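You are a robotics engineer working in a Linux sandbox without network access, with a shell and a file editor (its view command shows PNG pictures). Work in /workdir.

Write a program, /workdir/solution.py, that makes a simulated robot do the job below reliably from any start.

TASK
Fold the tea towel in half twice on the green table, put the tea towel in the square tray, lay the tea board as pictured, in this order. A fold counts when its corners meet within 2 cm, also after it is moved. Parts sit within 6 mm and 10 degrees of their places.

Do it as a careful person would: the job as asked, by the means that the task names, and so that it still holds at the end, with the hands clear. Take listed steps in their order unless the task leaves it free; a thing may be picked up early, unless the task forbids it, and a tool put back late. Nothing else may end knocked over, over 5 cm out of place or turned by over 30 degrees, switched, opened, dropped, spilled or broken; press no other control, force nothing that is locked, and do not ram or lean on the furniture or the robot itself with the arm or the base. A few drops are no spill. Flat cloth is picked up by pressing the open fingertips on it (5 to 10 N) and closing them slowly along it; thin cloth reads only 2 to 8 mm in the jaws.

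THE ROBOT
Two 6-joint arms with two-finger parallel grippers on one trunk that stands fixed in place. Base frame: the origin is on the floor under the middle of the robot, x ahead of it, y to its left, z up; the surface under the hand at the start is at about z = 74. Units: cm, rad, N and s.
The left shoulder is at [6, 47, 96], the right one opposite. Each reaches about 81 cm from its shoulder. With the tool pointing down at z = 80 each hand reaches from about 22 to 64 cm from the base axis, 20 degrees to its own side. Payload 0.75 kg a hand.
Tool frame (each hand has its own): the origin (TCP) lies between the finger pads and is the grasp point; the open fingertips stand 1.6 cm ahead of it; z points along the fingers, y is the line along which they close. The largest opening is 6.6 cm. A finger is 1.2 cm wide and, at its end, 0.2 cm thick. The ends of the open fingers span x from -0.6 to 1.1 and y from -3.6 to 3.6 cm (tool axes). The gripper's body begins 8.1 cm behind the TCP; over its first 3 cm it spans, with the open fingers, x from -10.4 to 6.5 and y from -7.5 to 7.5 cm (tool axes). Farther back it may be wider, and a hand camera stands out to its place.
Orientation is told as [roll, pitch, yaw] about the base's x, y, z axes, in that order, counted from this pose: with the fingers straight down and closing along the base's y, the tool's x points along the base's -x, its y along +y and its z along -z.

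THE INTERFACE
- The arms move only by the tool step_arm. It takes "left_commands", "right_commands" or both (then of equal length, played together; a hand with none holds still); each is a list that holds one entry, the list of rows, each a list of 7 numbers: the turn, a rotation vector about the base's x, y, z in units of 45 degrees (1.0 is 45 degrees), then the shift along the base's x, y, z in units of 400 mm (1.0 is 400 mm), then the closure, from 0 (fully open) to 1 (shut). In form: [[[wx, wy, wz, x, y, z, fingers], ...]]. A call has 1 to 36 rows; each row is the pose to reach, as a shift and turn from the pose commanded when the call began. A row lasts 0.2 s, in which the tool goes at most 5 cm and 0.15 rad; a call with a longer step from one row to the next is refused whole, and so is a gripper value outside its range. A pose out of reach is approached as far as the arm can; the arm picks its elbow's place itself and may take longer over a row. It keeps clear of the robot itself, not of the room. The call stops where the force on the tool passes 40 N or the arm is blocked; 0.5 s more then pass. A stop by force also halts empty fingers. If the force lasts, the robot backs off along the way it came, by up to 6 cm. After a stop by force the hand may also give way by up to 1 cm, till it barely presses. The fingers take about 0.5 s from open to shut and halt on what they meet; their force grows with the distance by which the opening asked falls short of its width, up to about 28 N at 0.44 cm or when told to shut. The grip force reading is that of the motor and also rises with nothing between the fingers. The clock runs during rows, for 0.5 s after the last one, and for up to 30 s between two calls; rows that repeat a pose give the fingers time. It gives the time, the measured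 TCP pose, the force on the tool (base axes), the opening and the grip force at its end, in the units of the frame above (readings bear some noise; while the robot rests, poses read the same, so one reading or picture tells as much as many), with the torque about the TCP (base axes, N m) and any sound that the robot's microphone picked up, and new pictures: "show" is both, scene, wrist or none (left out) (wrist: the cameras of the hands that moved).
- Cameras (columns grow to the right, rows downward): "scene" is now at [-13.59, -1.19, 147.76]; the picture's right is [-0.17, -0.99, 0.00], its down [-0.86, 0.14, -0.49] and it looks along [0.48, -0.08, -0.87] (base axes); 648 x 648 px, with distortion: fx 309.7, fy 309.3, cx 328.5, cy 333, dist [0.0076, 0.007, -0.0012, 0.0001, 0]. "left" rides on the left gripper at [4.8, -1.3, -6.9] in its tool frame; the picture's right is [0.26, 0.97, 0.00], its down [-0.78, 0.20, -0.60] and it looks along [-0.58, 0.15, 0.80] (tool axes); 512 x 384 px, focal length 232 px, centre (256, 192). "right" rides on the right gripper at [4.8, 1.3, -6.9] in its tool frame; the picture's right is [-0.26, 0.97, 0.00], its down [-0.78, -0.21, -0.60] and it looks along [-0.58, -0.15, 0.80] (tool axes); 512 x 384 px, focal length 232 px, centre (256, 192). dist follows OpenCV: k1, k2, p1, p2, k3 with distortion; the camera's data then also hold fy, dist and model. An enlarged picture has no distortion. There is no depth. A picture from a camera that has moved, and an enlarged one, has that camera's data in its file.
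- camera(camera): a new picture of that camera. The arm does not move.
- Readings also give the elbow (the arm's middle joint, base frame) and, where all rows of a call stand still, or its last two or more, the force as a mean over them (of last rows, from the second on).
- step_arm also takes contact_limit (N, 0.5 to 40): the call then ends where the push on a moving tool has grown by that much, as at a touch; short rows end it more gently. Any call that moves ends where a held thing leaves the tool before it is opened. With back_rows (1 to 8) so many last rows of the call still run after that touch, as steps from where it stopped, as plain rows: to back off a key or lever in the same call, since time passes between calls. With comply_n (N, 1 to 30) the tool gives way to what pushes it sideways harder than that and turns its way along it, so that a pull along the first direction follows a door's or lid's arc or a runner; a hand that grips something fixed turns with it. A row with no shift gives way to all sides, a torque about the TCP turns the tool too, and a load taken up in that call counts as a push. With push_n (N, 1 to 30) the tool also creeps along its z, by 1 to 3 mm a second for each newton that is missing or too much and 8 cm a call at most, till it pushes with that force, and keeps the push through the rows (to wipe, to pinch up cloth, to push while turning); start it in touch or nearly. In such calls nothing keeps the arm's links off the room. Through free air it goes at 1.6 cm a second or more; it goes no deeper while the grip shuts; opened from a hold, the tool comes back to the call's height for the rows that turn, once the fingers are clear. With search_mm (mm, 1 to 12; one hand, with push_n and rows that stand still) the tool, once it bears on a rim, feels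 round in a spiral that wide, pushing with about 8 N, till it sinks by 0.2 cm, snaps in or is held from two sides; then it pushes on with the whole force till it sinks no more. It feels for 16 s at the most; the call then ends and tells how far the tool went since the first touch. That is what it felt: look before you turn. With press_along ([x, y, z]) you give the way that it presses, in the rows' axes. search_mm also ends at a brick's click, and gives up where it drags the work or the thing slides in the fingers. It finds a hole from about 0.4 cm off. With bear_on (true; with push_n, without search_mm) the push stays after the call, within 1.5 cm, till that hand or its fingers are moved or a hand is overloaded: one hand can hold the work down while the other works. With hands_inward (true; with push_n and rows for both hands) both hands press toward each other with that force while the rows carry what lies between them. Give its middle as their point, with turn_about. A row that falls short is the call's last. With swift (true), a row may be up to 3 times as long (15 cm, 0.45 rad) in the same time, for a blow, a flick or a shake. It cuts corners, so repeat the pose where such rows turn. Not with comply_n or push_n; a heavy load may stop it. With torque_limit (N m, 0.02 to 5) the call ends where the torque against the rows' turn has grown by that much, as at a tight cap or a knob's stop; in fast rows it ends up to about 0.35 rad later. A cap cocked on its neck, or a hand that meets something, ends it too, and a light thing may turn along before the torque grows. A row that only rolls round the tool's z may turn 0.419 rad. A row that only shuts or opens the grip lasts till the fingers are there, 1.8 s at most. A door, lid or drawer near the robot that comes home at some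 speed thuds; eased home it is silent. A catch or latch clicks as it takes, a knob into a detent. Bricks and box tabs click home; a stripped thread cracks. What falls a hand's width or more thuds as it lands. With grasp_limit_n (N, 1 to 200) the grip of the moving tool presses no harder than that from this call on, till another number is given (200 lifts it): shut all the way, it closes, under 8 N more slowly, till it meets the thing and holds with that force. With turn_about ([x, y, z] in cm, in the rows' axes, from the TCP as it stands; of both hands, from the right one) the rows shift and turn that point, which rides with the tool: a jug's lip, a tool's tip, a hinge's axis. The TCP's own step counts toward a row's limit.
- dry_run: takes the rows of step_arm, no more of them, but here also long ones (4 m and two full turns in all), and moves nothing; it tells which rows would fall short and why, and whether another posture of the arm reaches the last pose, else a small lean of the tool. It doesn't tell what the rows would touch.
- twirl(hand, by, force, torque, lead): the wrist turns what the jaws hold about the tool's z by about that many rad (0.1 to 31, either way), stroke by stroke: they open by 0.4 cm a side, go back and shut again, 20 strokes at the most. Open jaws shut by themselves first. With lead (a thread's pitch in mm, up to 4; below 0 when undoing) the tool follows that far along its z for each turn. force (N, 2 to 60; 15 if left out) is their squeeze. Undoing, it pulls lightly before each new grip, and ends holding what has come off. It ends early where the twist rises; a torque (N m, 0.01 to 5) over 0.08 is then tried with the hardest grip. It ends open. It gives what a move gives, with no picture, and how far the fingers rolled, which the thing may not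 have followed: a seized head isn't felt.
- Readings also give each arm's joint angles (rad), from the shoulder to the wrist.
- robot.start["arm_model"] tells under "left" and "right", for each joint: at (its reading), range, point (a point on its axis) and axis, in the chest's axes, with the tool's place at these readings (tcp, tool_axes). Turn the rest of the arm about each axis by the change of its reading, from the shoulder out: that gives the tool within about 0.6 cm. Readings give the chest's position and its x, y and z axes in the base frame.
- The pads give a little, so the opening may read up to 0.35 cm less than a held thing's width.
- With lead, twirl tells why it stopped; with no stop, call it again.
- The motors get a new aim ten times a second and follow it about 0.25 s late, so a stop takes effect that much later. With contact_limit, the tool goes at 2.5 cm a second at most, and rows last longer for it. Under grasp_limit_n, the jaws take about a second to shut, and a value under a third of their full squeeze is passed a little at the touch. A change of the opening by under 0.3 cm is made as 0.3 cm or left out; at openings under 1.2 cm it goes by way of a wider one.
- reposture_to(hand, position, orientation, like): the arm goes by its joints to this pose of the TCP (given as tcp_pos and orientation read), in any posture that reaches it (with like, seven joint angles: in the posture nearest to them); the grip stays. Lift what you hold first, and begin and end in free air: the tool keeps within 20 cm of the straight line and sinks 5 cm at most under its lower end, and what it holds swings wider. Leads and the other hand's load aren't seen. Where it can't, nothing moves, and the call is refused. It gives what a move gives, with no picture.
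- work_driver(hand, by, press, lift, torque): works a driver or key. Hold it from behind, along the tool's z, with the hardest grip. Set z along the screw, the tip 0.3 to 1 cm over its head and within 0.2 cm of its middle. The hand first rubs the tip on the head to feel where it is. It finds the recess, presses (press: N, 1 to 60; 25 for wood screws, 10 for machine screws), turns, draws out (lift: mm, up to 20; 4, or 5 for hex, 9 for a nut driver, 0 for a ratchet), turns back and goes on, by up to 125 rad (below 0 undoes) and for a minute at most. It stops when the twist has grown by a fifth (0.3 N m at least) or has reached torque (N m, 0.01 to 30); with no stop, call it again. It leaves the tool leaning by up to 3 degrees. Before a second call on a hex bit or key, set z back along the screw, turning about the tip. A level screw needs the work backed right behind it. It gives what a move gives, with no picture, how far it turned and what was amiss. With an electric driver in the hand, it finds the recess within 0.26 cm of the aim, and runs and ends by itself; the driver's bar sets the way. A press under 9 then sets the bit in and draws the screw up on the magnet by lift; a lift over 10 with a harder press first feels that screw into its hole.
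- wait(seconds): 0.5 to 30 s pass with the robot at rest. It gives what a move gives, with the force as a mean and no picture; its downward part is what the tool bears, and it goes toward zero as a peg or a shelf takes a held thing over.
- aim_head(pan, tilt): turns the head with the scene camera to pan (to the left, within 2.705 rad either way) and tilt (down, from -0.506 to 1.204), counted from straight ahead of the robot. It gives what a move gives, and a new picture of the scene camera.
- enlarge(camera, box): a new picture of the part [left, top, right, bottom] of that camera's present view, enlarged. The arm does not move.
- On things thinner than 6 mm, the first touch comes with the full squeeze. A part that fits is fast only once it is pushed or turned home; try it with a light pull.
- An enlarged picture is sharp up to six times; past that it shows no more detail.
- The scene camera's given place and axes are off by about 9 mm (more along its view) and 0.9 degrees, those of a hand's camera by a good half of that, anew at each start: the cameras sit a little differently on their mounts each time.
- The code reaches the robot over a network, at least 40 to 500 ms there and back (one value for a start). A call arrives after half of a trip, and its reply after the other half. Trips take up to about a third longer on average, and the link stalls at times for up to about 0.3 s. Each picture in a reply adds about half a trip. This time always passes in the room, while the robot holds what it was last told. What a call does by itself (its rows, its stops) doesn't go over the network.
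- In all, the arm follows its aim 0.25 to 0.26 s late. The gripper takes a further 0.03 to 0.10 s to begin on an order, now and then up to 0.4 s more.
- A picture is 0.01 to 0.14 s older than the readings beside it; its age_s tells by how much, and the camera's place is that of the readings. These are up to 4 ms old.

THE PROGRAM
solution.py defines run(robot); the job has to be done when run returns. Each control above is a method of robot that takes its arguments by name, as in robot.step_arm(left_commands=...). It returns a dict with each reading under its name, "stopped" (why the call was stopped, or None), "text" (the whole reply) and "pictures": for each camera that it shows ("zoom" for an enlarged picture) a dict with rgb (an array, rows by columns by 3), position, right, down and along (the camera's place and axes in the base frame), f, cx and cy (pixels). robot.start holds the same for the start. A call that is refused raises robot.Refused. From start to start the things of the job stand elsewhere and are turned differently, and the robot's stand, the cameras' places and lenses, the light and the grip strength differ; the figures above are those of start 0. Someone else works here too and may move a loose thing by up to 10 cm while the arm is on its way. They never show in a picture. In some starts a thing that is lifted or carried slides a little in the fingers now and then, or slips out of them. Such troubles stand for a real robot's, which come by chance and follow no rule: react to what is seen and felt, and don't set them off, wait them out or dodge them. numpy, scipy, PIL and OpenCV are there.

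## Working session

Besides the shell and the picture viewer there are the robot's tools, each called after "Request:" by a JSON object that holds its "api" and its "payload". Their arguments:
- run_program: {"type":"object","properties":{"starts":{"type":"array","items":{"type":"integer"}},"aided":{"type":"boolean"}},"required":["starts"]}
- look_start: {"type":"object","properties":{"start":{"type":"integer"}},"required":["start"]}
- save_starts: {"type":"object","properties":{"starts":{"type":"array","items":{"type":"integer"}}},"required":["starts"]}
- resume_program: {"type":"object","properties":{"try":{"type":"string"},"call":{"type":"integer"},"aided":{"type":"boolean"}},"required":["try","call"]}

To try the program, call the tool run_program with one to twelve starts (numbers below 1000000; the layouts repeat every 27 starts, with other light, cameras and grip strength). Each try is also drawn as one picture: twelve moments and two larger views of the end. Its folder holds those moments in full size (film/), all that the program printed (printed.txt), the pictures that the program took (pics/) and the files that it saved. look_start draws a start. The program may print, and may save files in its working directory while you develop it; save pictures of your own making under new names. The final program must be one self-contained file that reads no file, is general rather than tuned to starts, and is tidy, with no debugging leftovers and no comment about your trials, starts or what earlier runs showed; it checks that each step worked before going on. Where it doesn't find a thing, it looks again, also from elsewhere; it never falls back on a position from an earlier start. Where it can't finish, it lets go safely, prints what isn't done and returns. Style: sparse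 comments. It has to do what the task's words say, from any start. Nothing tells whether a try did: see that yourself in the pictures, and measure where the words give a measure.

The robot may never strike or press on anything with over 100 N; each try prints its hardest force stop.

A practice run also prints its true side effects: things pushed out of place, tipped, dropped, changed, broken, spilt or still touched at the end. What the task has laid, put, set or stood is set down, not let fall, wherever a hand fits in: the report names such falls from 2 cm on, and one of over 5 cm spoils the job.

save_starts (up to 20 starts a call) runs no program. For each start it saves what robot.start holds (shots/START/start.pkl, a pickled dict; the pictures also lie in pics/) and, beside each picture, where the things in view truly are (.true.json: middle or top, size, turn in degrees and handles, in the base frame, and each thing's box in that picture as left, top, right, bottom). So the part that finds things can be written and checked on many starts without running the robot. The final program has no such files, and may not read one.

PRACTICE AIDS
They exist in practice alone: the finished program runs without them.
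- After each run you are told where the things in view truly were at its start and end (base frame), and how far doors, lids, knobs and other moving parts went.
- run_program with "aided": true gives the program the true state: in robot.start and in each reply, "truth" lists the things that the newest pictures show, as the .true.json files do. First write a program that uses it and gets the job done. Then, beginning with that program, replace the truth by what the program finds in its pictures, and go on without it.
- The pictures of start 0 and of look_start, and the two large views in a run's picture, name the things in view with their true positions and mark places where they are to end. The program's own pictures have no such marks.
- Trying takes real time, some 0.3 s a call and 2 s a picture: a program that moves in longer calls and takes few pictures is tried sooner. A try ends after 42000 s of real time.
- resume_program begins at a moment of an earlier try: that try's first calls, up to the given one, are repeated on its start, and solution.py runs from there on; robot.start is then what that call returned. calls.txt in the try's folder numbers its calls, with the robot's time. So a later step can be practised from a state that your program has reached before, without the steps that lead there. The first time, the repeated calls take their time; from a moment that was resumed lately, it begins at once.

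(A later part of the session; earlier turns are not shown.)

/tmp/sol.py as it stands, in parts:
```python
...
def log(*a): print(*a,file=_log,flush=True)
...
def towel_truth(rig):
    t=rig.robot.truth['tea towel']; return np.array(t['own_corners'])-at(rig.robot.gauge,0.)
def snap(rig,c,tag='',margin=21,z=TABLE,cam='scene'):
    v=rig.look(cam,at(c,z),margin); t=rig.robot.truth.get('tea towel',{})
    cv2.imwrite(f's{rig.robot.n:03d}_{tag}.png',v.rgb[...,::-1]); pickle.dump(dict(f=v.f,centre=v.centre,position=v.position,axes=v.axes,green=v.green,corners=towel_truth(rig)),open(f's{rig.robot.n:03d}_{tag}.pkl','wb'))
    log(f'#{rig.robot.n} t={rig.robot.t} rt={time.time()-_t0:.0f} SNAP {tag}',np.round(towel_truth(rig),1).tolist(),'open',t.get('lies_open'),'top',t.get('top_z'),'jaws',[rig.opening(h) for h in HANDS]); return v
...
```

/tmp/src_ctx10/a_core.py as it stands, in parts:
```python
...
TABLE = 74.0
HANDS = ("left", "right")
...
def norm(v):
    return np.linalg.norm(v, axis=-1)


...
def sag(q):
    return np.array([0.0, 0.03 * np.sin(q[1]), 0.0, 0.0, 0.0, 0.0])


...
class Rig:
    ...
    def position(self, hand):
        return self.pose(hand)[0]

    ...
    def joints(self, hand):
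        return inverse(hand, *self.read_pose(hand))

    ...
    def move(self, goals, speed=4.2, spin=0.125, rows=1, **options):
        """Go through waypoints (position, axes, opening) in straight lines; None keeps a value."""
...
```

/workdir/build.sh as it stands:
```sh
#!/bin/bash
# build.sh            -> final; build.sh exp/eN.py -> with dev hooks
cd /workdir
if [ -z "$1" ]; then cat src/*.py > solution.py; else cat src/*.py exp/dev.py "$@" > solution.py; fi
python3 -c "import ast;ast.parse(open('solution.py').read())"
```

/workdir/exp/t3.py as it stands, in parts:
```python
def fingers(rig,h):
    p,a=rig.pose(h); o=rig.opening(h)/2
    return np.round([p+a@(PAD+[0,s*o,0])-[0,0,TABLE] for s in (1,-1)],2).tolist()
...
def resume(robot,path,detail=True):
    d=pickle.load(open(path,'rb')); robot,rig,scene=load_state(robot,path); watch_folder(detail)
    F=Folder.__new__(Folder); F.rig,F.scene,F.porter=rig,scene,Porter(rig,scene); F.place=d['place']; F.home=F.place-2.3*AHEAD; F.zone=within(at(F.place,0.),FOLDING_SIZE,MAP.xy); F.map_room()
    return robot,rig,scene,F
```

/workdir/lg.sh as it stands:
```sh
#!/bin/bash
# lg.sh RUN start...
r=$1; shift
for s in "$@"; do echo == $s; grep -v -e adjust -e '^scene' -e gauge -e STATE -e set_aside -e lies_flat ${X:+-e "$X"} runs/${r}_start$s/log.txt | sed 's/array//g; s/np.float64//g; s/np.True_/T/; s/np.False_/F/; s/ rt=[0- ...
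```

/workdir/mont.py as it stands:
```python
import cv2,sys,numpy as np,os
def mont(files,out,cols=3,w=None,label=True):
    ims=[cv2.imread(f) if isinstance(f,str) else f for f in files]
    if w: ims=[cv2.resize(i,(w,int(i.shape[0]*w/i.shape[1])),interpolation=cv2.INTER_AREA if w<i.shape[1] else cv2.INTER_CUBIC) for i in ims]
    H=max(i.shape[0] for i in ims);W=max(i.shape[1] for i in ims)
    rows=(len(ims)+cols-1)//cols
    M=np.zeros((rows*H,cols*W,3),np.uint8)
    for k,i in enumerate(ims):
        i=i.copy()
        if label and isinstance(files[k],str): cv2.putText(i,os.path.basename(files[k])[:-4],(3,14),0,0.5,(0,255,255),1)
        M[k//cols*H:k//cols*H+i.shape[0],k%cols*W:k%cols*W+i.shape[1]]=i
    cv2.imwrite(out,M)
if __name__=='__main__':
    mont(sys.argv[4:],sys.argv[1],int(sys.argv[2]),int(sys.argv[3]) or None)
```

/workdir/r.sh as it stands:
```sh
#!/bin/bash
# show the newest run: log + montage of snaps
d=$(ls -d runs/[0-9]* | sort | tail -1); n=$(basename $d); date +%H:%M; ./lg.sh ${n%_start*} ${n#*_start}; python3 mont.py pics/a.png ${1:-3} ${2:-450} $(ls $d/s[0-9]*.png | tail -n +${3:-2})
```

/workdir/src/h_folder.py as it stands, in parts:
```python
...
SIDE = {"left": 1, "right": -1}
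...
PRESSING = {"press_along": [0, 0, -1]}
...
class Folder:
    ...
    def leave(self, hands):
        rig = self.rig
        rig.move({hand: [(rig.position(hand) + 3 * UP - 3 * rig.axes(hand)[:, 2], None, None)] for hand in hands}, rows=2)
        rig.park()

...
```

View /workdir/pics/b.png

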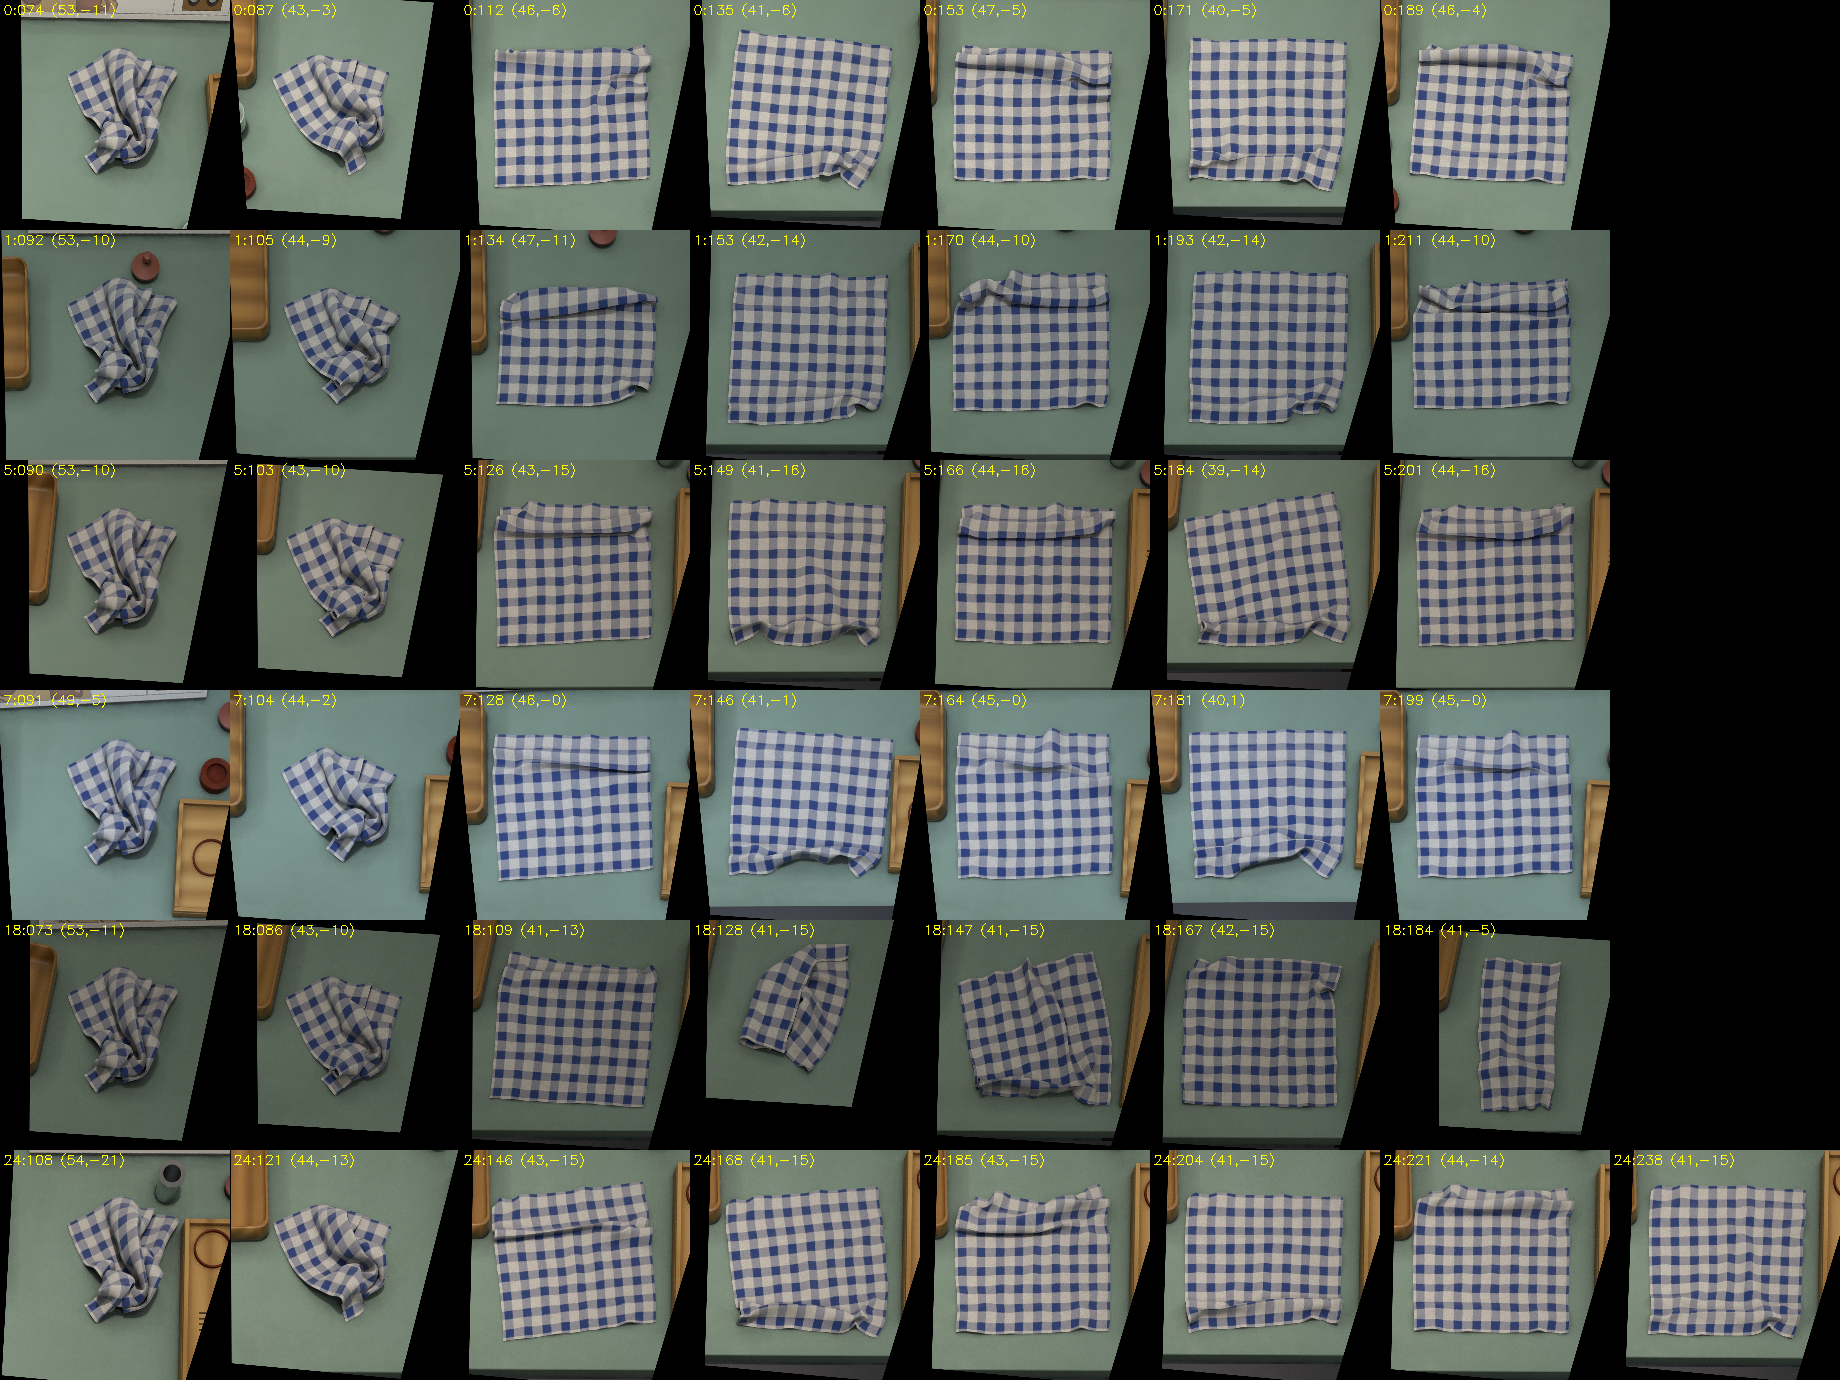

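View /workdir/pics/a.png

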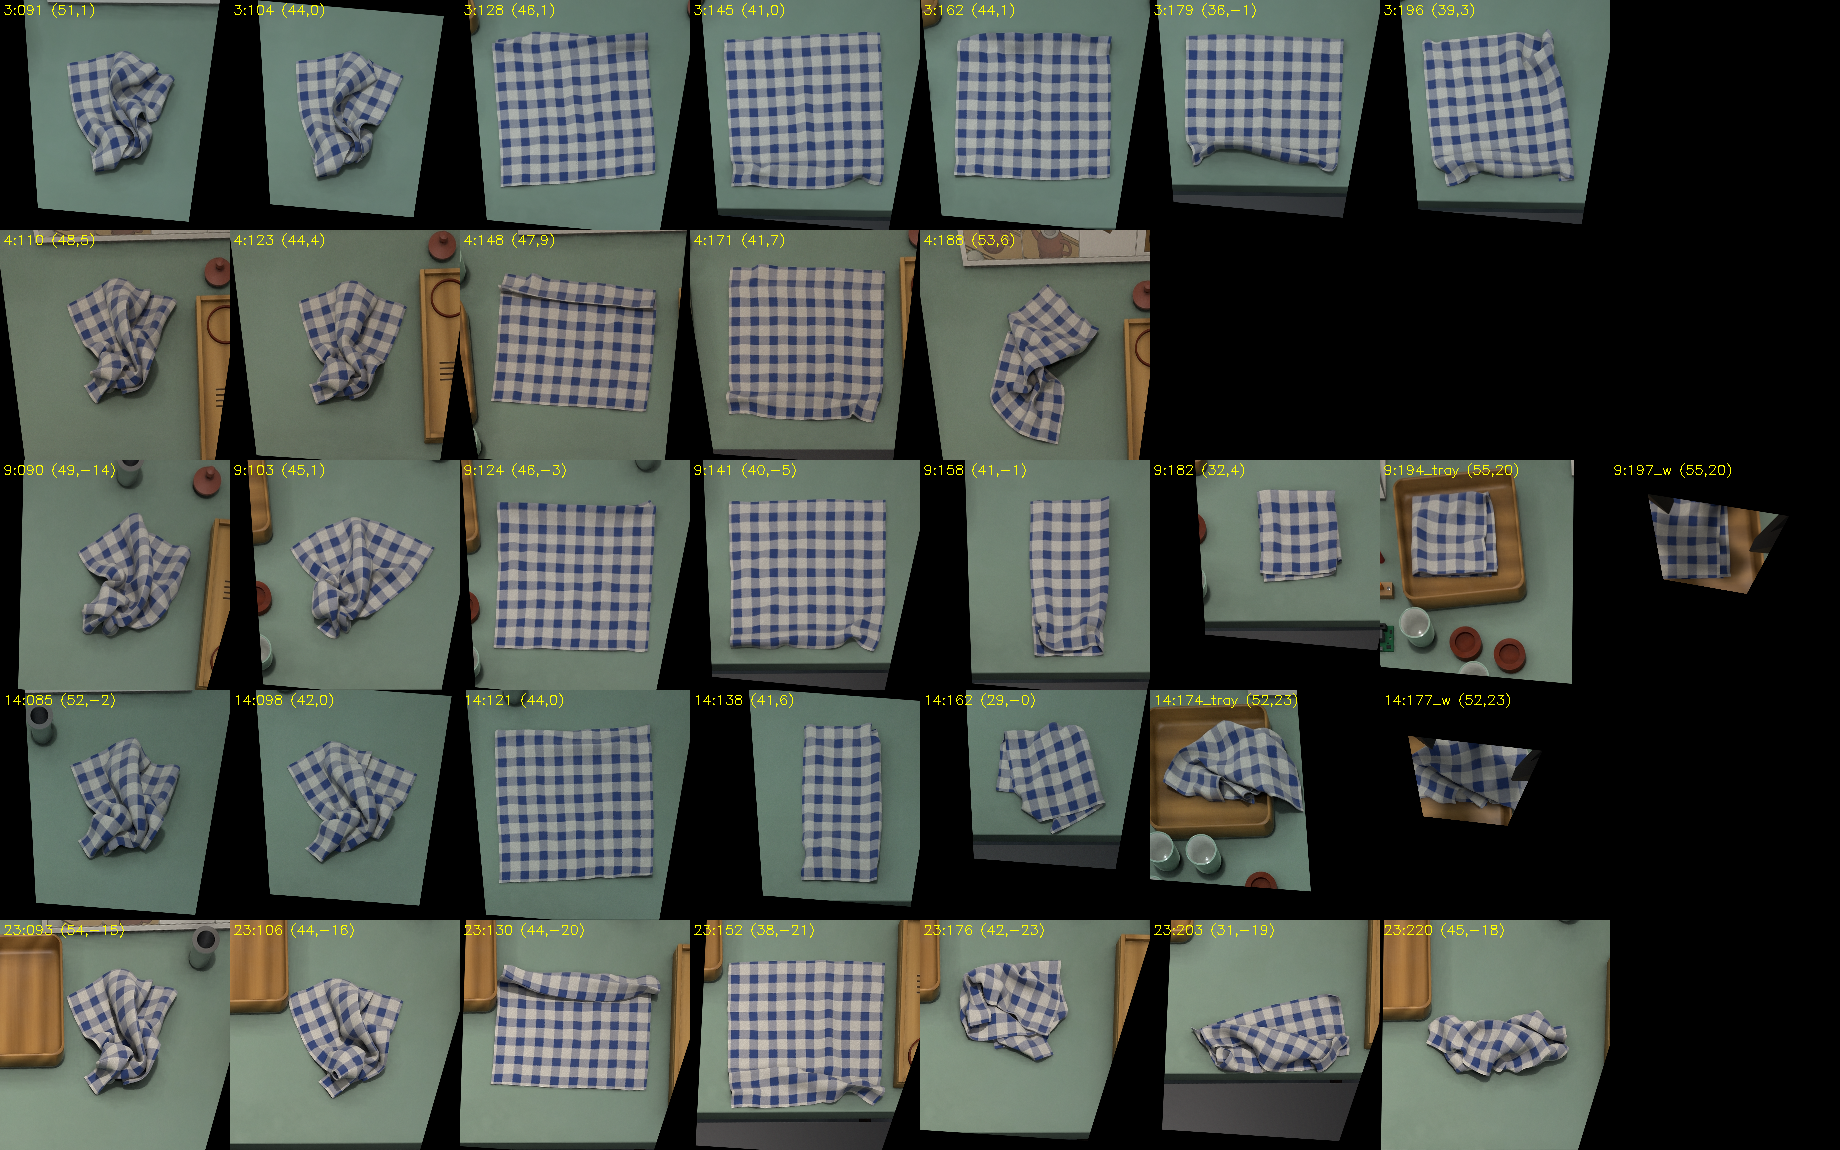

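```bash
cd /workdir; X='NOTHING' W=250 ./lg.sh 060 4 14 9 | grep -v "plan \|fetch"; X='flaws' W=200 ./lg.sh 060 18 23 | grep -v SNAP
```

```text
== 4
zone [44. 7.6] /workdir/runs/060_start4 INSET 3.6
#110 t=175.1 SNAP [[40.8, 10.5, 0.1], [41.6, 0.8, 0.1], [55.9, -5.4, 0.1], [55.5, 13.6, 0.1]] top 79.7
 flaws (([ -6.06, -1.9 , -14.16, -11.98]), (5.538742448006248), (8.213288339059684)) corners [[48.4, 17.1], [31.2, 2.7], [56.4, -5.8], [61.8, 7.5]]
#123 t=194.9 SNAP [[36.2, 10.2, 0.1], [36.5, 0.3, 0.1], [50.4, -7.6, 0.1], [51.3, 12.1, 0.1]] top 78.2
 flaws (([-19.66, -3.47, -4.72, -9.76]), (4.1452433465235226), (7.9805401175058845)) corners [[33.9, 6.7], [34.4, -2.2], [58.1, -10.3], [51.7, 12.6]]
#129 t=214.9 pinch True [('left', ([49.35, 7.17]), 289, 42, 'tip-aim', ([ 0.06, -0.09, 0.45]), 0.43), ('right', ([48.35, -2.88]), 72, 36, 'tip-aim', ([-0.17, 0.11, 0.47]), 0.22)]
#131-138 t=230.4 stretch -> 20.19
#139-143 t=247.9 unpinch (left,right) 4.40 -> None
#148 t=249.3 SNAP [[36.6, 24.3, 0.1], [34.7, -3.9, 0.1], [56.8, -5.8, 0.1], [59.9, 21.7, 0.1]] top 75.6
 flaws (([-0.21, -6.27, 0.19, -5.02]), (0.6209655118233997), (0.6305652131835906)) corners [[36.6, 24.0], [34.8, -4.3], [57.0, -6.3], [60.0, 22.3]]
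#159 t=277.5 pinch True [('left', ([40.01, 20. ]), -95, 12, 'tip-aim', ([-0.56, 0.09, 0.24]), 0.58), ('right', ([38.56, -0.41]), 83, 22, 'tip-aim', ([-0.43, -0.25, 0.36]), 0.18)]
#162-166 t=300.1 unpinch (left,right) 4.40 -> None
#171 t=301.3 SNAP [[28.5, 21.2, 0.1], [27.0, -5.1, 0.1], [54.7, -7.3, 0.1], [55.3, 20.9, 0.1]] top 75.8
 flaws (([-0.41, -1.05, -0.1 , -0.42]), (1.2878564720242929), (1.5118970013075193)) corners [[27.9, 21.2], [27.6, -6.9], [55.0, -7.2], [56.0, 21.2]]
white near 0.9999999999738244 ([([41.4, 21.2]), ([40.76, -7. ])], ([-0.02, -1. ]))
 [call 177 stopped] stopped in row 4 (left hand): the held thing left the tool; the commanded pose is now the 
#177 t=316.4 pinch True [('left', ([41.96, 19.28]), -91, 0, 'tip-aim', ([-0.03, -0.04, 0.19]), 0.9), ('right', ([41.4 , -5.11]), -91, -12, 'tip-aim', ([0.12, 0.18, 0.42]), 0.86)]
#172-183 t=337.6 fold_once -> True
#188 t=338.7 SNAP [[34.3, 2.0, 0.1], [57.7, 8.4, 0.1], [63.6, 3.9, 0.1], [55.1, 11.1, 0.1]] top 78.9
 flaws (([-14.98, -4.91, -11.25, -1.21]), (5.52347585002635), (5.206125505205437)) corners [[41.2, 15.2], [33.4, 4.1], [55.4, -4.6], [67.5, 7.7]]
 flaws (([-0.73, -4.91, 3. , -1.21]), (5.52347585002635), (5.206125505205437)) corners [[41.2, 15.2], [33.4, 4.1], [55.4, -4.6], [67.5, 7.7]]
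white near 0.909005199760208 ([([53.99, 11.51]), ([44.16, 0.42])], ([-0.65, -0.76]))
#189-192 t=348.1 put_down -> None
#189-192 t=348.1 fold_again -> False
== 14
zone [43.2 0. ] /workdir/runs/060_start14 INSET 2.1
#85 t=119.8 SNAP [[44.7, 4.7, 0.1], [45.7, -7.1, 0.1], [57.1, -11.8, 0.1], [58.5, 6.2, 0.1]] top 79.5
 flaws (([-17.69, -1.01, -2.17, -12.29]), (5.450915762809469), (12.37558073094055)) corners [[43.0, 1.2], [44.1, -9.5], [70.2, -17.9], [58.6, 5.7]]
#98 t=139.3 SNAP [[33.7, 7.5, 0.1], [38.0, -4.3, 0.1], [47.4, -12.9, 0.1], [48.7, 10.9, 0.1]] top 79.0
 flaws (([ -3.49, -11.24, -11.01, -8.12]), (4.3506728154390455), (5.21242076476425)) corners [[30.0, 6.5], [41.8, -15.6], [56.5, -6.4], [50.1, 9.9]]
#104 t=156.8 pinch True [('left', ([49.42, 6. ]), 292, 30, 'tip-aim', ([-0.28, 0.1 , 0.26]), 0.34), ('right', ([47.21, -8.13]), 69, 30, 'tip-aim', ([0.26, 0.12, 0.37]), 0.23)]
#106-112 t=169.8 stretch -> 21.51
#121 t=184.9 SNAP [[29.6, 13.9, 0.1], [30.9, -14.0, 1.0], [58.7, -13.4, 0.2], [57.7, 14.0, 0.1]] top 75.4
 flaws (([-0.39, -1.55, 0.33, -0.7 ]), (0.6004930947974167), (0.5260606087505365)) corners [[29.8, 13.6], [31.3, -14.5], [58.3, -14.0], [57.6, 14.8]]
white near 0.9999959508674388 ([([44.09, 14.21]), ([ 45.02, -14.24])], ([ 0.04, -1. ]))
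#127 t=199.4 pinch True [('left', ([44.77, 12.33]), -88, 0, 'tip-aim', ([-0.47, 0.2 , 0.07]), 0.23), ('right', ([ 45.54, -12.31]), -88, 0, 'tip-aim', ([-0.38, -0.25, 0.17]), 0.16)]
#122-133 t=218.4 fold_once -> True
#138 t=219.4 SNAP [[28.3, 6.0, 0.4], [53.4, 5.2, 0.1], [54.8, 6.2, 0.1], [26.7, 6.5, 0.5]] top 75.8
 flaws (([-14.02, 0.17, -14.23, -0.62]), (0.9067764190679863), (1.1674583884702678)) corners [[27.2, 6.3], [26.6, -8.2], [55.3, -8.0], [55.0, 6.3]]
 flaws (([ 0.23, 0.17, 0.02, -0.62]), (0.9067764190679863), (1.1674583884702678)) corners [[27.2, 6.3], [26.6, -8.2], [55.3, -8.0], [55.0, 6.3]]
white near 0.9999695622925483 ([([41. , 6.38]), ([41.32, -8.2 ])], ([-0.01, -1. ]))
#144 t=238.5 pinch True [('right', ([41.36, -5.1 ]), 89, 32, 'tip-aim', ([0.15, 0.2 , 0.43]), 0.61)]
#151 t=255.5 pinch True [('left', ([40.97, 3.88]), -91, 41, 'tip-aim', ([ 0.04, -0.25, 0.24]), 0.25)]
#139-157 t=270.8 fold_again -> True
#162 t=271.8 SNAP [[22.8, -3.5, 0.9], [32.8, -3.7, 0.1], [31.0, 6.8, 0.4], [28.3, -0.5, 0.1]] top 77.6
 flaws (([ -4.85, -12.7 , -13.61, -3.94]), (5.719369893721527), (11.94447679475717)) corners [[17.5, 8.0], [28.2, -13.1], [43.5, -9.2], [42.0, 5.6]]
 flaws (([ 9.4 , 1.55, 0.64, 10.31]), (5.719369893721527), (11.94447679475717)) corners [[17.5, 8.0], [28.2, -13.1], [43.5, -9.2], [42.0, 5.6]]
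 drawing 2.5926500619092114 Grip(xy=([36.32, -0.39]), yaw=(-1.1036475772878243), pitch=(0.20943951023931956), tilt=-0.05, floor=74.0) [0.17 0.99]
#168 t=285.9 pinch True [('left', ([36.32, -0.39]), -63, 12, 'tip-aim', ([0.09, 0.01, 0.24]), 0.2)]
#163-173 t=298.9 to_tray -> True
#174 t=298.9 SNAP tray [[50.3, 16.2, 74.1], [54.1, 21.5, 74.1], [51.3, 25.0, 74.6], [51.6, 30.4, 74.6]] open 0.3 top 78.7 jaws [6.61, 6.61]
#177 t=302.8 SNAP w [[50.3, 16.2, 74.1], [54.1, 21.5, 74.1], [51.3, 25.0, 74.6], [51.6, 30.4, 74.6]] open 0.3 top 78.7 jaws [6.61, 6.61]
== 9
zone [44. -4.] /workdir/runs/060_start9 INSET 2.1
#90 t=146.9 SNAP [[43.0, -7.8, 0.1], [47.5, -15.5, 0.1], [53.1, -25.0, 0.1], [53.6, -7.1, 0.1]] top 79.0
 flaws (([-12.51, 4.92, 3.87, -12.55]), (6.202947713727046), (19.587684590363924)) corners [[37.5, -8.2], [40.9, -23.8], [72.8, -33.8], [53.4, -7.9]]
#103 t=170.2 SNAP [[35.1, 6.0, 0.1], [43.9, 2.4, 0.1], [49.6, -15.6, 0.1], [49.6, 10.8, 0.1]] top 79.4
 flaws (([ 0.16, -10.17, -15.94, -8.47]), (2.0111493923736927), (3.2265694431274934)) corners [[31.1, 4.7], [48.0, -18.4], [56.0, -2.0], [50.5, 9.3]]
#109 t=190.2 pinch True [('left', ([49.73, 6.33]), 298, 12, 'tip-aim', ([-0.27, 0.09, 0.15]), 0.39), ('right', ([ 49.27, -11.11]), 63, 30, 'tip-aim', ([-0.39, -0.06, 0.47]), 0.48)]
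#111-115 t=201.9 stretch -> 21.50
#124 t=218.3 SNAP [[33.2, 11.7, 0.3], [32.4, -16.4, 0.1], [60.0, -17.1, 0.1], [59.6, 9.2, 0.1]] top 76.6
 flaws (([-0.73, -2.19, 0.23, -1.81]), (1.2319569887592658), (0.24610577343194165)) corners [[32.9, 11.2], [32.2, -16.6], [58.5, -18.0], [59.5, 10.7]]
#130 t=235.2 pinch True [('left', ([34.81, 7.7 ]), -92, 12, 'tip-aim', ([-0.07, 0.36, 0.13]), 0.25), ('right', ([ 34.56, -12.2 ]), 89, 22, 'tip-aim', ([-0.05, 0.08, 0.41]), 0.22)]
#141 t=262.6 SNAP [[26.5, 8.7, 0.1], [25.7, -17.2, 0.4], [53.5, -19.7, 0.1], [53.3, 8.9, 0.2]] top 75.8
 flaws (([-0.69, -1.78, 0.3 , -1.49]), (1.5004775543083972), (1.126468073122094)) corners [[26.0, 8.4], [26.9, -19.4], [53.7, -19.8], [53.0, 9.0]]
white near 0.999999996022341 ([([38.92, 8.58]), ([ 39.14, -19.6 ])], ([ 0.03, -1. ]))
#147 t=278.8 pinch True [('left', ([39.57, 6.69]), -88, 0, 'tip-aim', ([-0.26, 0.17, 0.09]), 0.2), ('right', ([ 39.69, -17.68]), -88, 0, 'tip-aim', ([-0.17, -0.13, 0.29]), 0.22)]
#142-153 t=299.0 fold_once -> True
#158 t=300.2 SNAP [[26.6, -0.4, 0.9], [55.1, -0.5, 0.1], [55.0, 0.2, 0.1], [29.0, -1.3, 3.3]] top 77.3
 flaws (([-15.45, 0.09, -13.4 , -0.14]), (0.5537012377574783), (0.5339704536801841)) corners [[26.5, -0.3], [26.6, -13.4], [55.2, -14.4], [54.8, 0.7]]
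 flaws (([-1.2 , 0.09, 0.85, -0.14]), (0.5537012377574783), (0.5339704536801841)) corners [[26.5, -0.3], [26.6, -13.4], [55.2, -14.4], [54.8, 0.7]]
white near 0.996842799484504 ([([40.8 , 0.25]), ([ 40.74, -14.09])], ([ 0.02, -1. ]))
#164 t=321.3 pinch True [('right', ([ 40.69, -10.99]), 91, 32, 'tip-aim', ([0.03, 0.02, 0.54]), 0.56)]
#171 t=338.7 pinch True [('left', ([40.84, -2.25]), -89, 41, 'tip-aim', ([-0.39, -0.24, 0.23]), 0.34)]
#159-177 t=355.1 fold_again -> True
#182 t=356.3 SNAP [[30.7, 3.7, 0.4], [31.7, 2.3, 0.1], [33.3, 3.9, 0.1], [32.1, 4.4, 0.9]] top 76.9
 flaws (([-13.67, -13.04, -14.51, -11.49]), (1.209731052668499), (1.6272947564401032)) corners [[30.5, 3.9], [31.8, -10.8], [47.2, -9.1], [47.5, 4.9]]
 flaws (([ 0.58, 1.21, -0.26, 2.76]), (1.209731052668499), (1.6272947564401032)) corners [[30.5, 3.9], [31.8, -10.8], [47.2, -9.1], [47.5, 4.9]]
 drawing 1.6793207171371425 Grip(xy=([44.1 , -2.33]), yaw=(-1.4807466279781238), pitch=(0.5235987755982988), tilt=-0.05, floor=74.0) [0.1 1. ]
#188 t=376.1 pinch True [('left', ([44.1 , -2.33]), -85, 30, 'tip-aim', ([-0.35, -0.04, 0.44]), 0.84)]
#183-193 t=390.4 to_tray -> True
#194 t=390.4 SNAP tray [[54.9, 19.1, 75.3], [56.0, 19.1, 74.6], [54.6, 20.3, 74.6], [54.7, 21.1, 75.5]] open 0.27 top 77.4 jaws [6.61, 6.38]
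#197 t=395.3 SNAP w [[54.9, 19.1, 75.3], [56.0, 19.1, 74.6], [54.6, 20.3, 74.6], [54.7, 21.1, 75.5]] open 0.27 top 77.4 jaws [6.61, 6.38]
#198-205 t=413.3 coax [56.68 18.91] [-0.1 -1. ] 1.97 74.50 -> True
#206 t=413.3 SNAP tray [[54.8, 19.7, 75.1], [56.0, 19.0, 74.6], [54.8, 20.2, 74.6], [54.5, 20.8, 76.1]] open 0.27 top 77.3 jaws [6.61, 6.38]
#208 t=416.9 SNAP w [[54.8, 19.7, 75.1], [56.0, 19.0, 74.6], [54.8, 20.2, 74.6], [54.5, 20.8, 76.1]] open 0.27 top 77.3 jaws [6.61, 6.38]
#209-216 t=434.9 coax [56.51 18.94] [-0.1 -1. ] 1.64 74.50 -> True
#217 t=434.9 SNAP tray [[54.8, 19.2, 75.1], [56.2, 18.6, 74.6], [55.0, 19.8, 74.6], [54.6, 20.4, 76.2]] open 0.27 top 77.3 jaws [6.61, 6.38]
== 18
zone [ 42.8 -14.4] /workdir/runs/060_start18 INSET 3.6
#74-81 t=137.0 fetch -> True
 plan 22.0 (1, F)
#92 t=153.8 pinch True [('left', ([47.53, -3.04]), 298, 30, 'tip-aim', ([ 0.16, -0.27, 0.24]), 0.17), ('right', ([ 46.89, -16.85]), 74, 36, 'tip-aim', ([ 0.21, -0.1 , 0.52]), 0.17)]
#94-99 t=166.7 stretch -> 23.03
#100-104 t=184.1 unpinch (left,right) 4.40 -> None
 plan 33.9 (-1, T)
#115 t=209.4 pinch True [('left', ([32.92, -2.11]), -95, 22, 'tip-aim', ([-0.01, -0.38, 0.27]), 0.14), ('right', ([ 31.59, -21.98]), 86, 12, 'tip-aim', ([-0.26, -0.37, 0.29]), 0.22)]
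#118-123 t=234.0 trail right -> None
#117-123 t=234.0 put_down -> None
 plan 25.2 (-1, F)
#134 t=257.8 pinch True [('left', ([ 38.36, -14.7 ]), -40, 48, 'tip-aim', ([-0.17, -0.34, 0.46]), 0.24), ('right', ([ 49.76, -19.43]), 155, 22, 'tip-aim', ([-0.15, 0.13, 0.37]), 0.22)]
#136-138 t=266.8 stretch -> 13.50
 plan 32.6 (1, F)
#153 t=300.0 pinch True [('left', ([47.93, -5.72]), 292, 30, 'tip-aim', ([ 0.11, -0.35, 0.22]), 0.19), ('right', ([ 52.35, -23.07]), 109, 12, 'tip-aim', ([-0.1 , -0.01, 0.29]), 0.22)]
#155-158 t=309.1 stretch -> 20.62
white near -0.9999999807220334 ([([44.02, -0.1 ]), ([ 43.51, -27.9 ])], ([-0.02, -1. ]))
#173 t=344.9 pinch True [('left', ([44.57, -2.01]), -91, 30, 'tip-aim', ([-0.22, 0.22, 0.25]), 0.24), ('right', ([ 44.16, -26.02]), -91, 0, 'tip-aim', ([-0.47, -0.08, 0.22]), 0.29)]
#168-179 t=365.5 fold_once -> True
white near -0.9999110153581111 ([([41.89, -1.99]), ([ 41.2, -15.7])], ([-0.03, -1. ]))
#185-188 t=376.1 put_down -> None
#185-188 t=376.1 fold_again -> False
== 23
zone [ 43.6 -20.8] /workdir/runs/060_start23 INSET 3.6
#94-101 t=173.2 fetch -> True
 plan 22.4 (1, F)
#112 t=191.9 pinch True [('left', ([ 45.85, -11.22]), 304, 42, 'tip-aim', ([ 0.35, -0.1 , 0.36]), 0.2), ('right', ([ 47.66, -22.3 ]), 69, 30, 'tip-aim', ([-0.3 , -0.03, 0.4 ]), 0.2)]
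#114-121 t=208.3 stretch -> 22.25
 plan 33.9 (-1, T)
#141 t=259.9 pinch True [('left', ([38.29, -9.12]), -95, 42, 'tip-aim', ([-0.04, 0.33, 0.36]), 0.2), ('right', ([ 37.5, -28.9]), 89, 0, 'tip-aim', ([-0.5 , -0.29, 0.2 ]), 0.58)]
 plan 34.1 (1, F)
#163 t=306.6 pinch True [('left', ([ 26.95, -11.17]), -9, 42, 'tip-aim', ([-0.09, 0.84, 6.34]), 1.91), ('right', ([ 46.94, -10.6 ]), -180, 0, 'tip-aim', ([-0.44, -0.35, 0.18]), 0.2)]
#165-165 t=314.2 stretch -> 19.59
#166-171 t=334.8 trail right -> None
#165-171 t=334.8 put_down -> None
 plan 14.0 (-1, F)
#187 t=364.0 pinch True [('left', ([ 44.19, -13.73]), -72, 48, 'tip-aim', ([ 0.47, -0.04, 0.72]), 0.29), ('right', ([ 51.82, -24.38]), 152, 12, 'tip-aim', ([-0.3 , -0.27, 0.32]), 0.17)]
#189-194 t=378.0 stretch -> 19.75
 plan 28.4 (1, T)
#209 t=415.6 pinch True [('left', ([ 32.21, -17.75]), 286, 42, 'tip-aim', ([ 0.38, -0.17, 0.48]), 0.17), ('right', ([ 35.01, -29.85]), 97, 22, 'tip-aim', ([-0.06, 0.04, 0.38]), 0.2)]
#211-215 t=432.5 put_down -> None
```

```bash
cd /workdir; sed -n 116,126p runs/060_start7/calls.txt | cut -c1-200; grep STATE runs/060_start7/log.txt; cat > exp/e23.py <<'E'
SRC='/workdir/runs/060_start7/st2.pkl'
def mid_resume(robot,path,n,closed=HANDS):
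    robot,rig,scene,F=resume(robot,path,False); robot.n=n
    for h in HANDS:
        rig.closure[h]=1.0 if h in closed else 0.0; rig.aim[h]=rig.joints(h)-sag(rig.joints(h))
    return robot,rig,scene,F
def sides(rig):
    c=towel_truth(rig); return np.round(norm(c-np.roll(c,-1,0)),1),np.round(c[:,2]-TABLE,1)
def run(robot):
    robot,rig,scene,F=mid_resume(robot,SRC,119)
    try:
        def sn(tag): snap(rig,F.place+[8,0],tag,17); log('   sides',*sides(rig),[fingers(rig,h) for h in HANDS])
        sn('a')
        rig.move({h:[(None,None,None)] for h in HANDS},rows=4,push_n=3.0,**PRESSING); sn('b')
        rig.move({h:[(rig.position(h)+[2.2,0,0],None,4.0)] for h in HANDS},rows=6,push_n=3.0,**PRESSING); sn('c')
        rig.move({h:[(rig.position(h)+[2.0,0.7*SIDE[h],0],None,None)] for h in HANDS},rows=5,push_n=3.0,**PRESSING); sn('d')
        F.leave(HANDS); sn('e')
    except Exception: log(traceback.format_exc()); print('crash')
E
./build.sh exp/t3.py exp/e23.py
```

```text
116 168.5 s step_arm
117 169.7 s step_arm
118 170.8 s step_arm
119 178.2 s step_arm
120 179.6 s step_arm
121 182.0 s step_arm
122 183.1 s step_arm
123 187.5 s step_arm
124 188.5 s step_arm
125 188.5 s enlarge
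126 188.6 s enlarge
STATE st1 call 92 t 125.1
STATE st2 call 105 t 143.6
STATE st3 call 129 t 191.3
STATE st4 call 147 t 231.6
STATE st5 call 165 t 271.7
STATE st6 call 182 t 310.3
STATE st7 call 200 t 356.5
```

View /workdir/runs/060_start14/film.png

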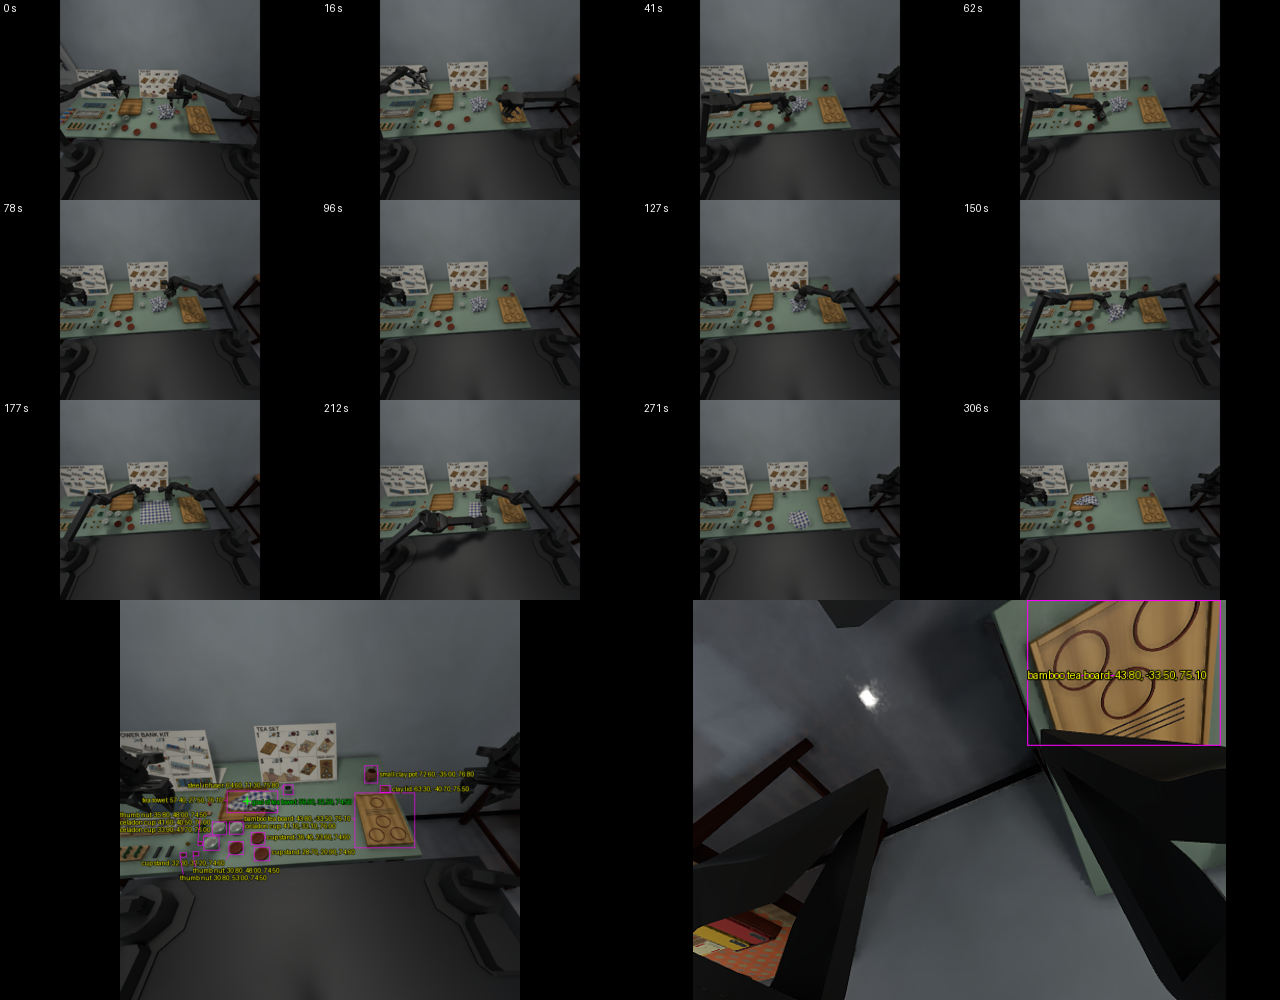

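Request:
{"api": "resume_program", "payload": {"try": "060_start7", "call": 119, "aided": true}}

```text
start 7: the program ran to its end; ended at 190 s after 10 calls; force stops 0; side effects: none; picture: runs/061_start7/film.png
truly, at the start (base frame, cm): tea towel middle [46.6, -6.8, 75.8], its own corners [[40.7, 0.4, 74.1], [41.5, -9.3, 74.1], [55.8, -15.5, 74.1], [55.4, 3.5, 74.1]], 34% lying open; green table top [53.8, 20.0, 74.0], turned 90.0 degrees; basket top [52.6, 26.5, 74.5], turned -90.0 degrees; bamboo tea board middle [37.1, -31.2, 75.1], turned -3.0 degrees; cup stand middle [27.8, 21.9, 74.6], turned 163.0 degrees; celadon cup middle [32.1, 34.9, 76.0], turned -74.0 degrees; cup stand middle [33.3, -6.7, 74.6], turned -144.0 degrees; celadon cup middle [54.4, 7.4, 76.0], turned 84.0 degrees; cup stand middle [25.6, 3.5, 74.6], turned 75.0 degrees; celadon cup middle [36.4, 8.7, 76.0], turned 90.0 degrees; small clay pot middle [74.1, -36.3, 76.8], turned -171.0 degrees; steel infuser middle [59.9, -40.0, 75.8], turned -9.0 degrees; clay lid middle [63.9, -26.7, 75.5], turned 17.0 degrees; square tray middle [52.6, 26.5, 75.5], turned -90.0 degrees; thumb nut middle [30.8, 43.0, 74.5], turned -90.0 degrees
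truly, at the end (base frame, cm): tea towel middle [48.0, -0.3, 74.2], its own corners [[33.1, 13.0, 74.2], [35.6, -15.0, 74.2], [60.7, -14.1, 74.1], [61.4, 14.4, 74.1]], 93% lying open; green table top [53.8, 20.0, 74.0], turned 90.0 degrees; basket top [52.6, 26.5, 74.5], turned -90.0 degrees; bamboo tea board middle [37.1, -31.2, 75.1], turned -3.0 degrees; cup stand middle [27.8, 21.9, 74.6], turned 163.0 degrees; celadon cup middle [32.1, 34.9, 76.0], turned -74.0 degrees; cup stand middle [52.5, -32.1, 74.6], turned 177.0 degrees; celadon cup middle [27.5, 29.2, 76.0], turned 145.0 degrees; cup stand middle [53.1, -23.6, 74.6], turned 36.0 degrees; celadon cup middle [36.8, 23.1, 76.0], turned 101.0 degrees; small clay pot middle [74.1, -36.3, 76.8], turned -171.0 degrees; steel infuser middle [59.9, -40.0, 75.8], turned -9.0 degrees; clay lid middle [63.9, -26.7, 75.5], turned 17.0 degrees; thumb nut middle [30.8, 43.0, 74.5], turned -90.0 degrees; thumb nut middle [30.8, 48.0, 74.5], turned -90.0 degrees; thumb nut middle [25.8, 43.0, 74.5], turned -90.0 degrees
```

```bash
cd /workdir; W=300 ./r.sh 3 600 1
```

```text
11:02
== 7
#120 t=178.2 SNAP a [[32.3, 14.0, 74.2], [34.4, -14.2, 74.2], [56.9, -14.0, 74.1], [57.4, 13.2, 74.1]] open 0.82 top 77.0 jaws [0.2, 0.17]
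 sides [28.3 22.5 27.2 25.1] [0.2 0.2 0.1 0.1] [[[54.22, 10.17, 1.04], [54.02, 10.17, 1.03]], [[54.14, -10.08, 1.02], [54.31, -10.08, 1.02]]]
#122 t=179.8 SNAP b [[32.3, 13.9, 74.2], [34.6, -14.3, 74.2], [57.1, -13.9, 74.1], [57.1, 13.8, 74.1]] open 0.84 top 76.8 jaws [0.2, 0.17]
 sides [28.3 22.5 27.7 24.8] [0.2 0.2 0.1 0.1] [[[54.42, 10.1, 0.62], [54.22, 10.1, 0.62]], [[54.33, -10.06, 0.77], [54.5, -10.06, 0.77]]]
#124 t=182.3 SNAP c [[32.4, 13.4, 74.2], [35.4, -14.7, 74.2], [60.7, -13.2, 74.1], [60.9, 14.0, 74.1]] open 0.92 top 75.5 jaws [3.89, 3.83]
 sides [28.3 25.3 27.2 28.5] [0.2 0.2 0.1 0.1] [[[58.49, 10.4, 0.2], [54.6, 10.36, 0.2]], [[54.69, -10.34, 0.48], [58.52, -10.4, 0.46]]]
#126 t=184.1 SNAP d [[33.3, 13.1, 74.2], [36.0, -15.0, 74.2], [61.4, -13.6, 74.1], [61.9, 14.4, 74.1]] open 0.93 top 75.4 jaws [3.89, 3.83]
 sides [28.2 25.4 28. 28.6] [0.2 0.2 0.1 0.1] [[[59.61, 10.74, 0.22], [55.72, 10.7, 0.22]], [[55.42, -10.74, 0.47], [59.25, -10.81, 0.44]]]
#129 t=190.2 SNAP e [[33.5, 13.0, 74.2], [36.0, -15.0, 74.2], [61.1, -14.1, 74.1], [61.8, 14.4, 74.1]] open 0.93 top 75.5 jaws [6.53, 6.4]
 sides [28.1 25.1 28.5 28.3] [0.2 0.2 0.1 0.1] [[[29.92, 48.02, 28.37], [29.35, 41.52, 28.34]], [[26.58, -48.33, 28.43], [25.08, -54.55, 28.5]]]
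```

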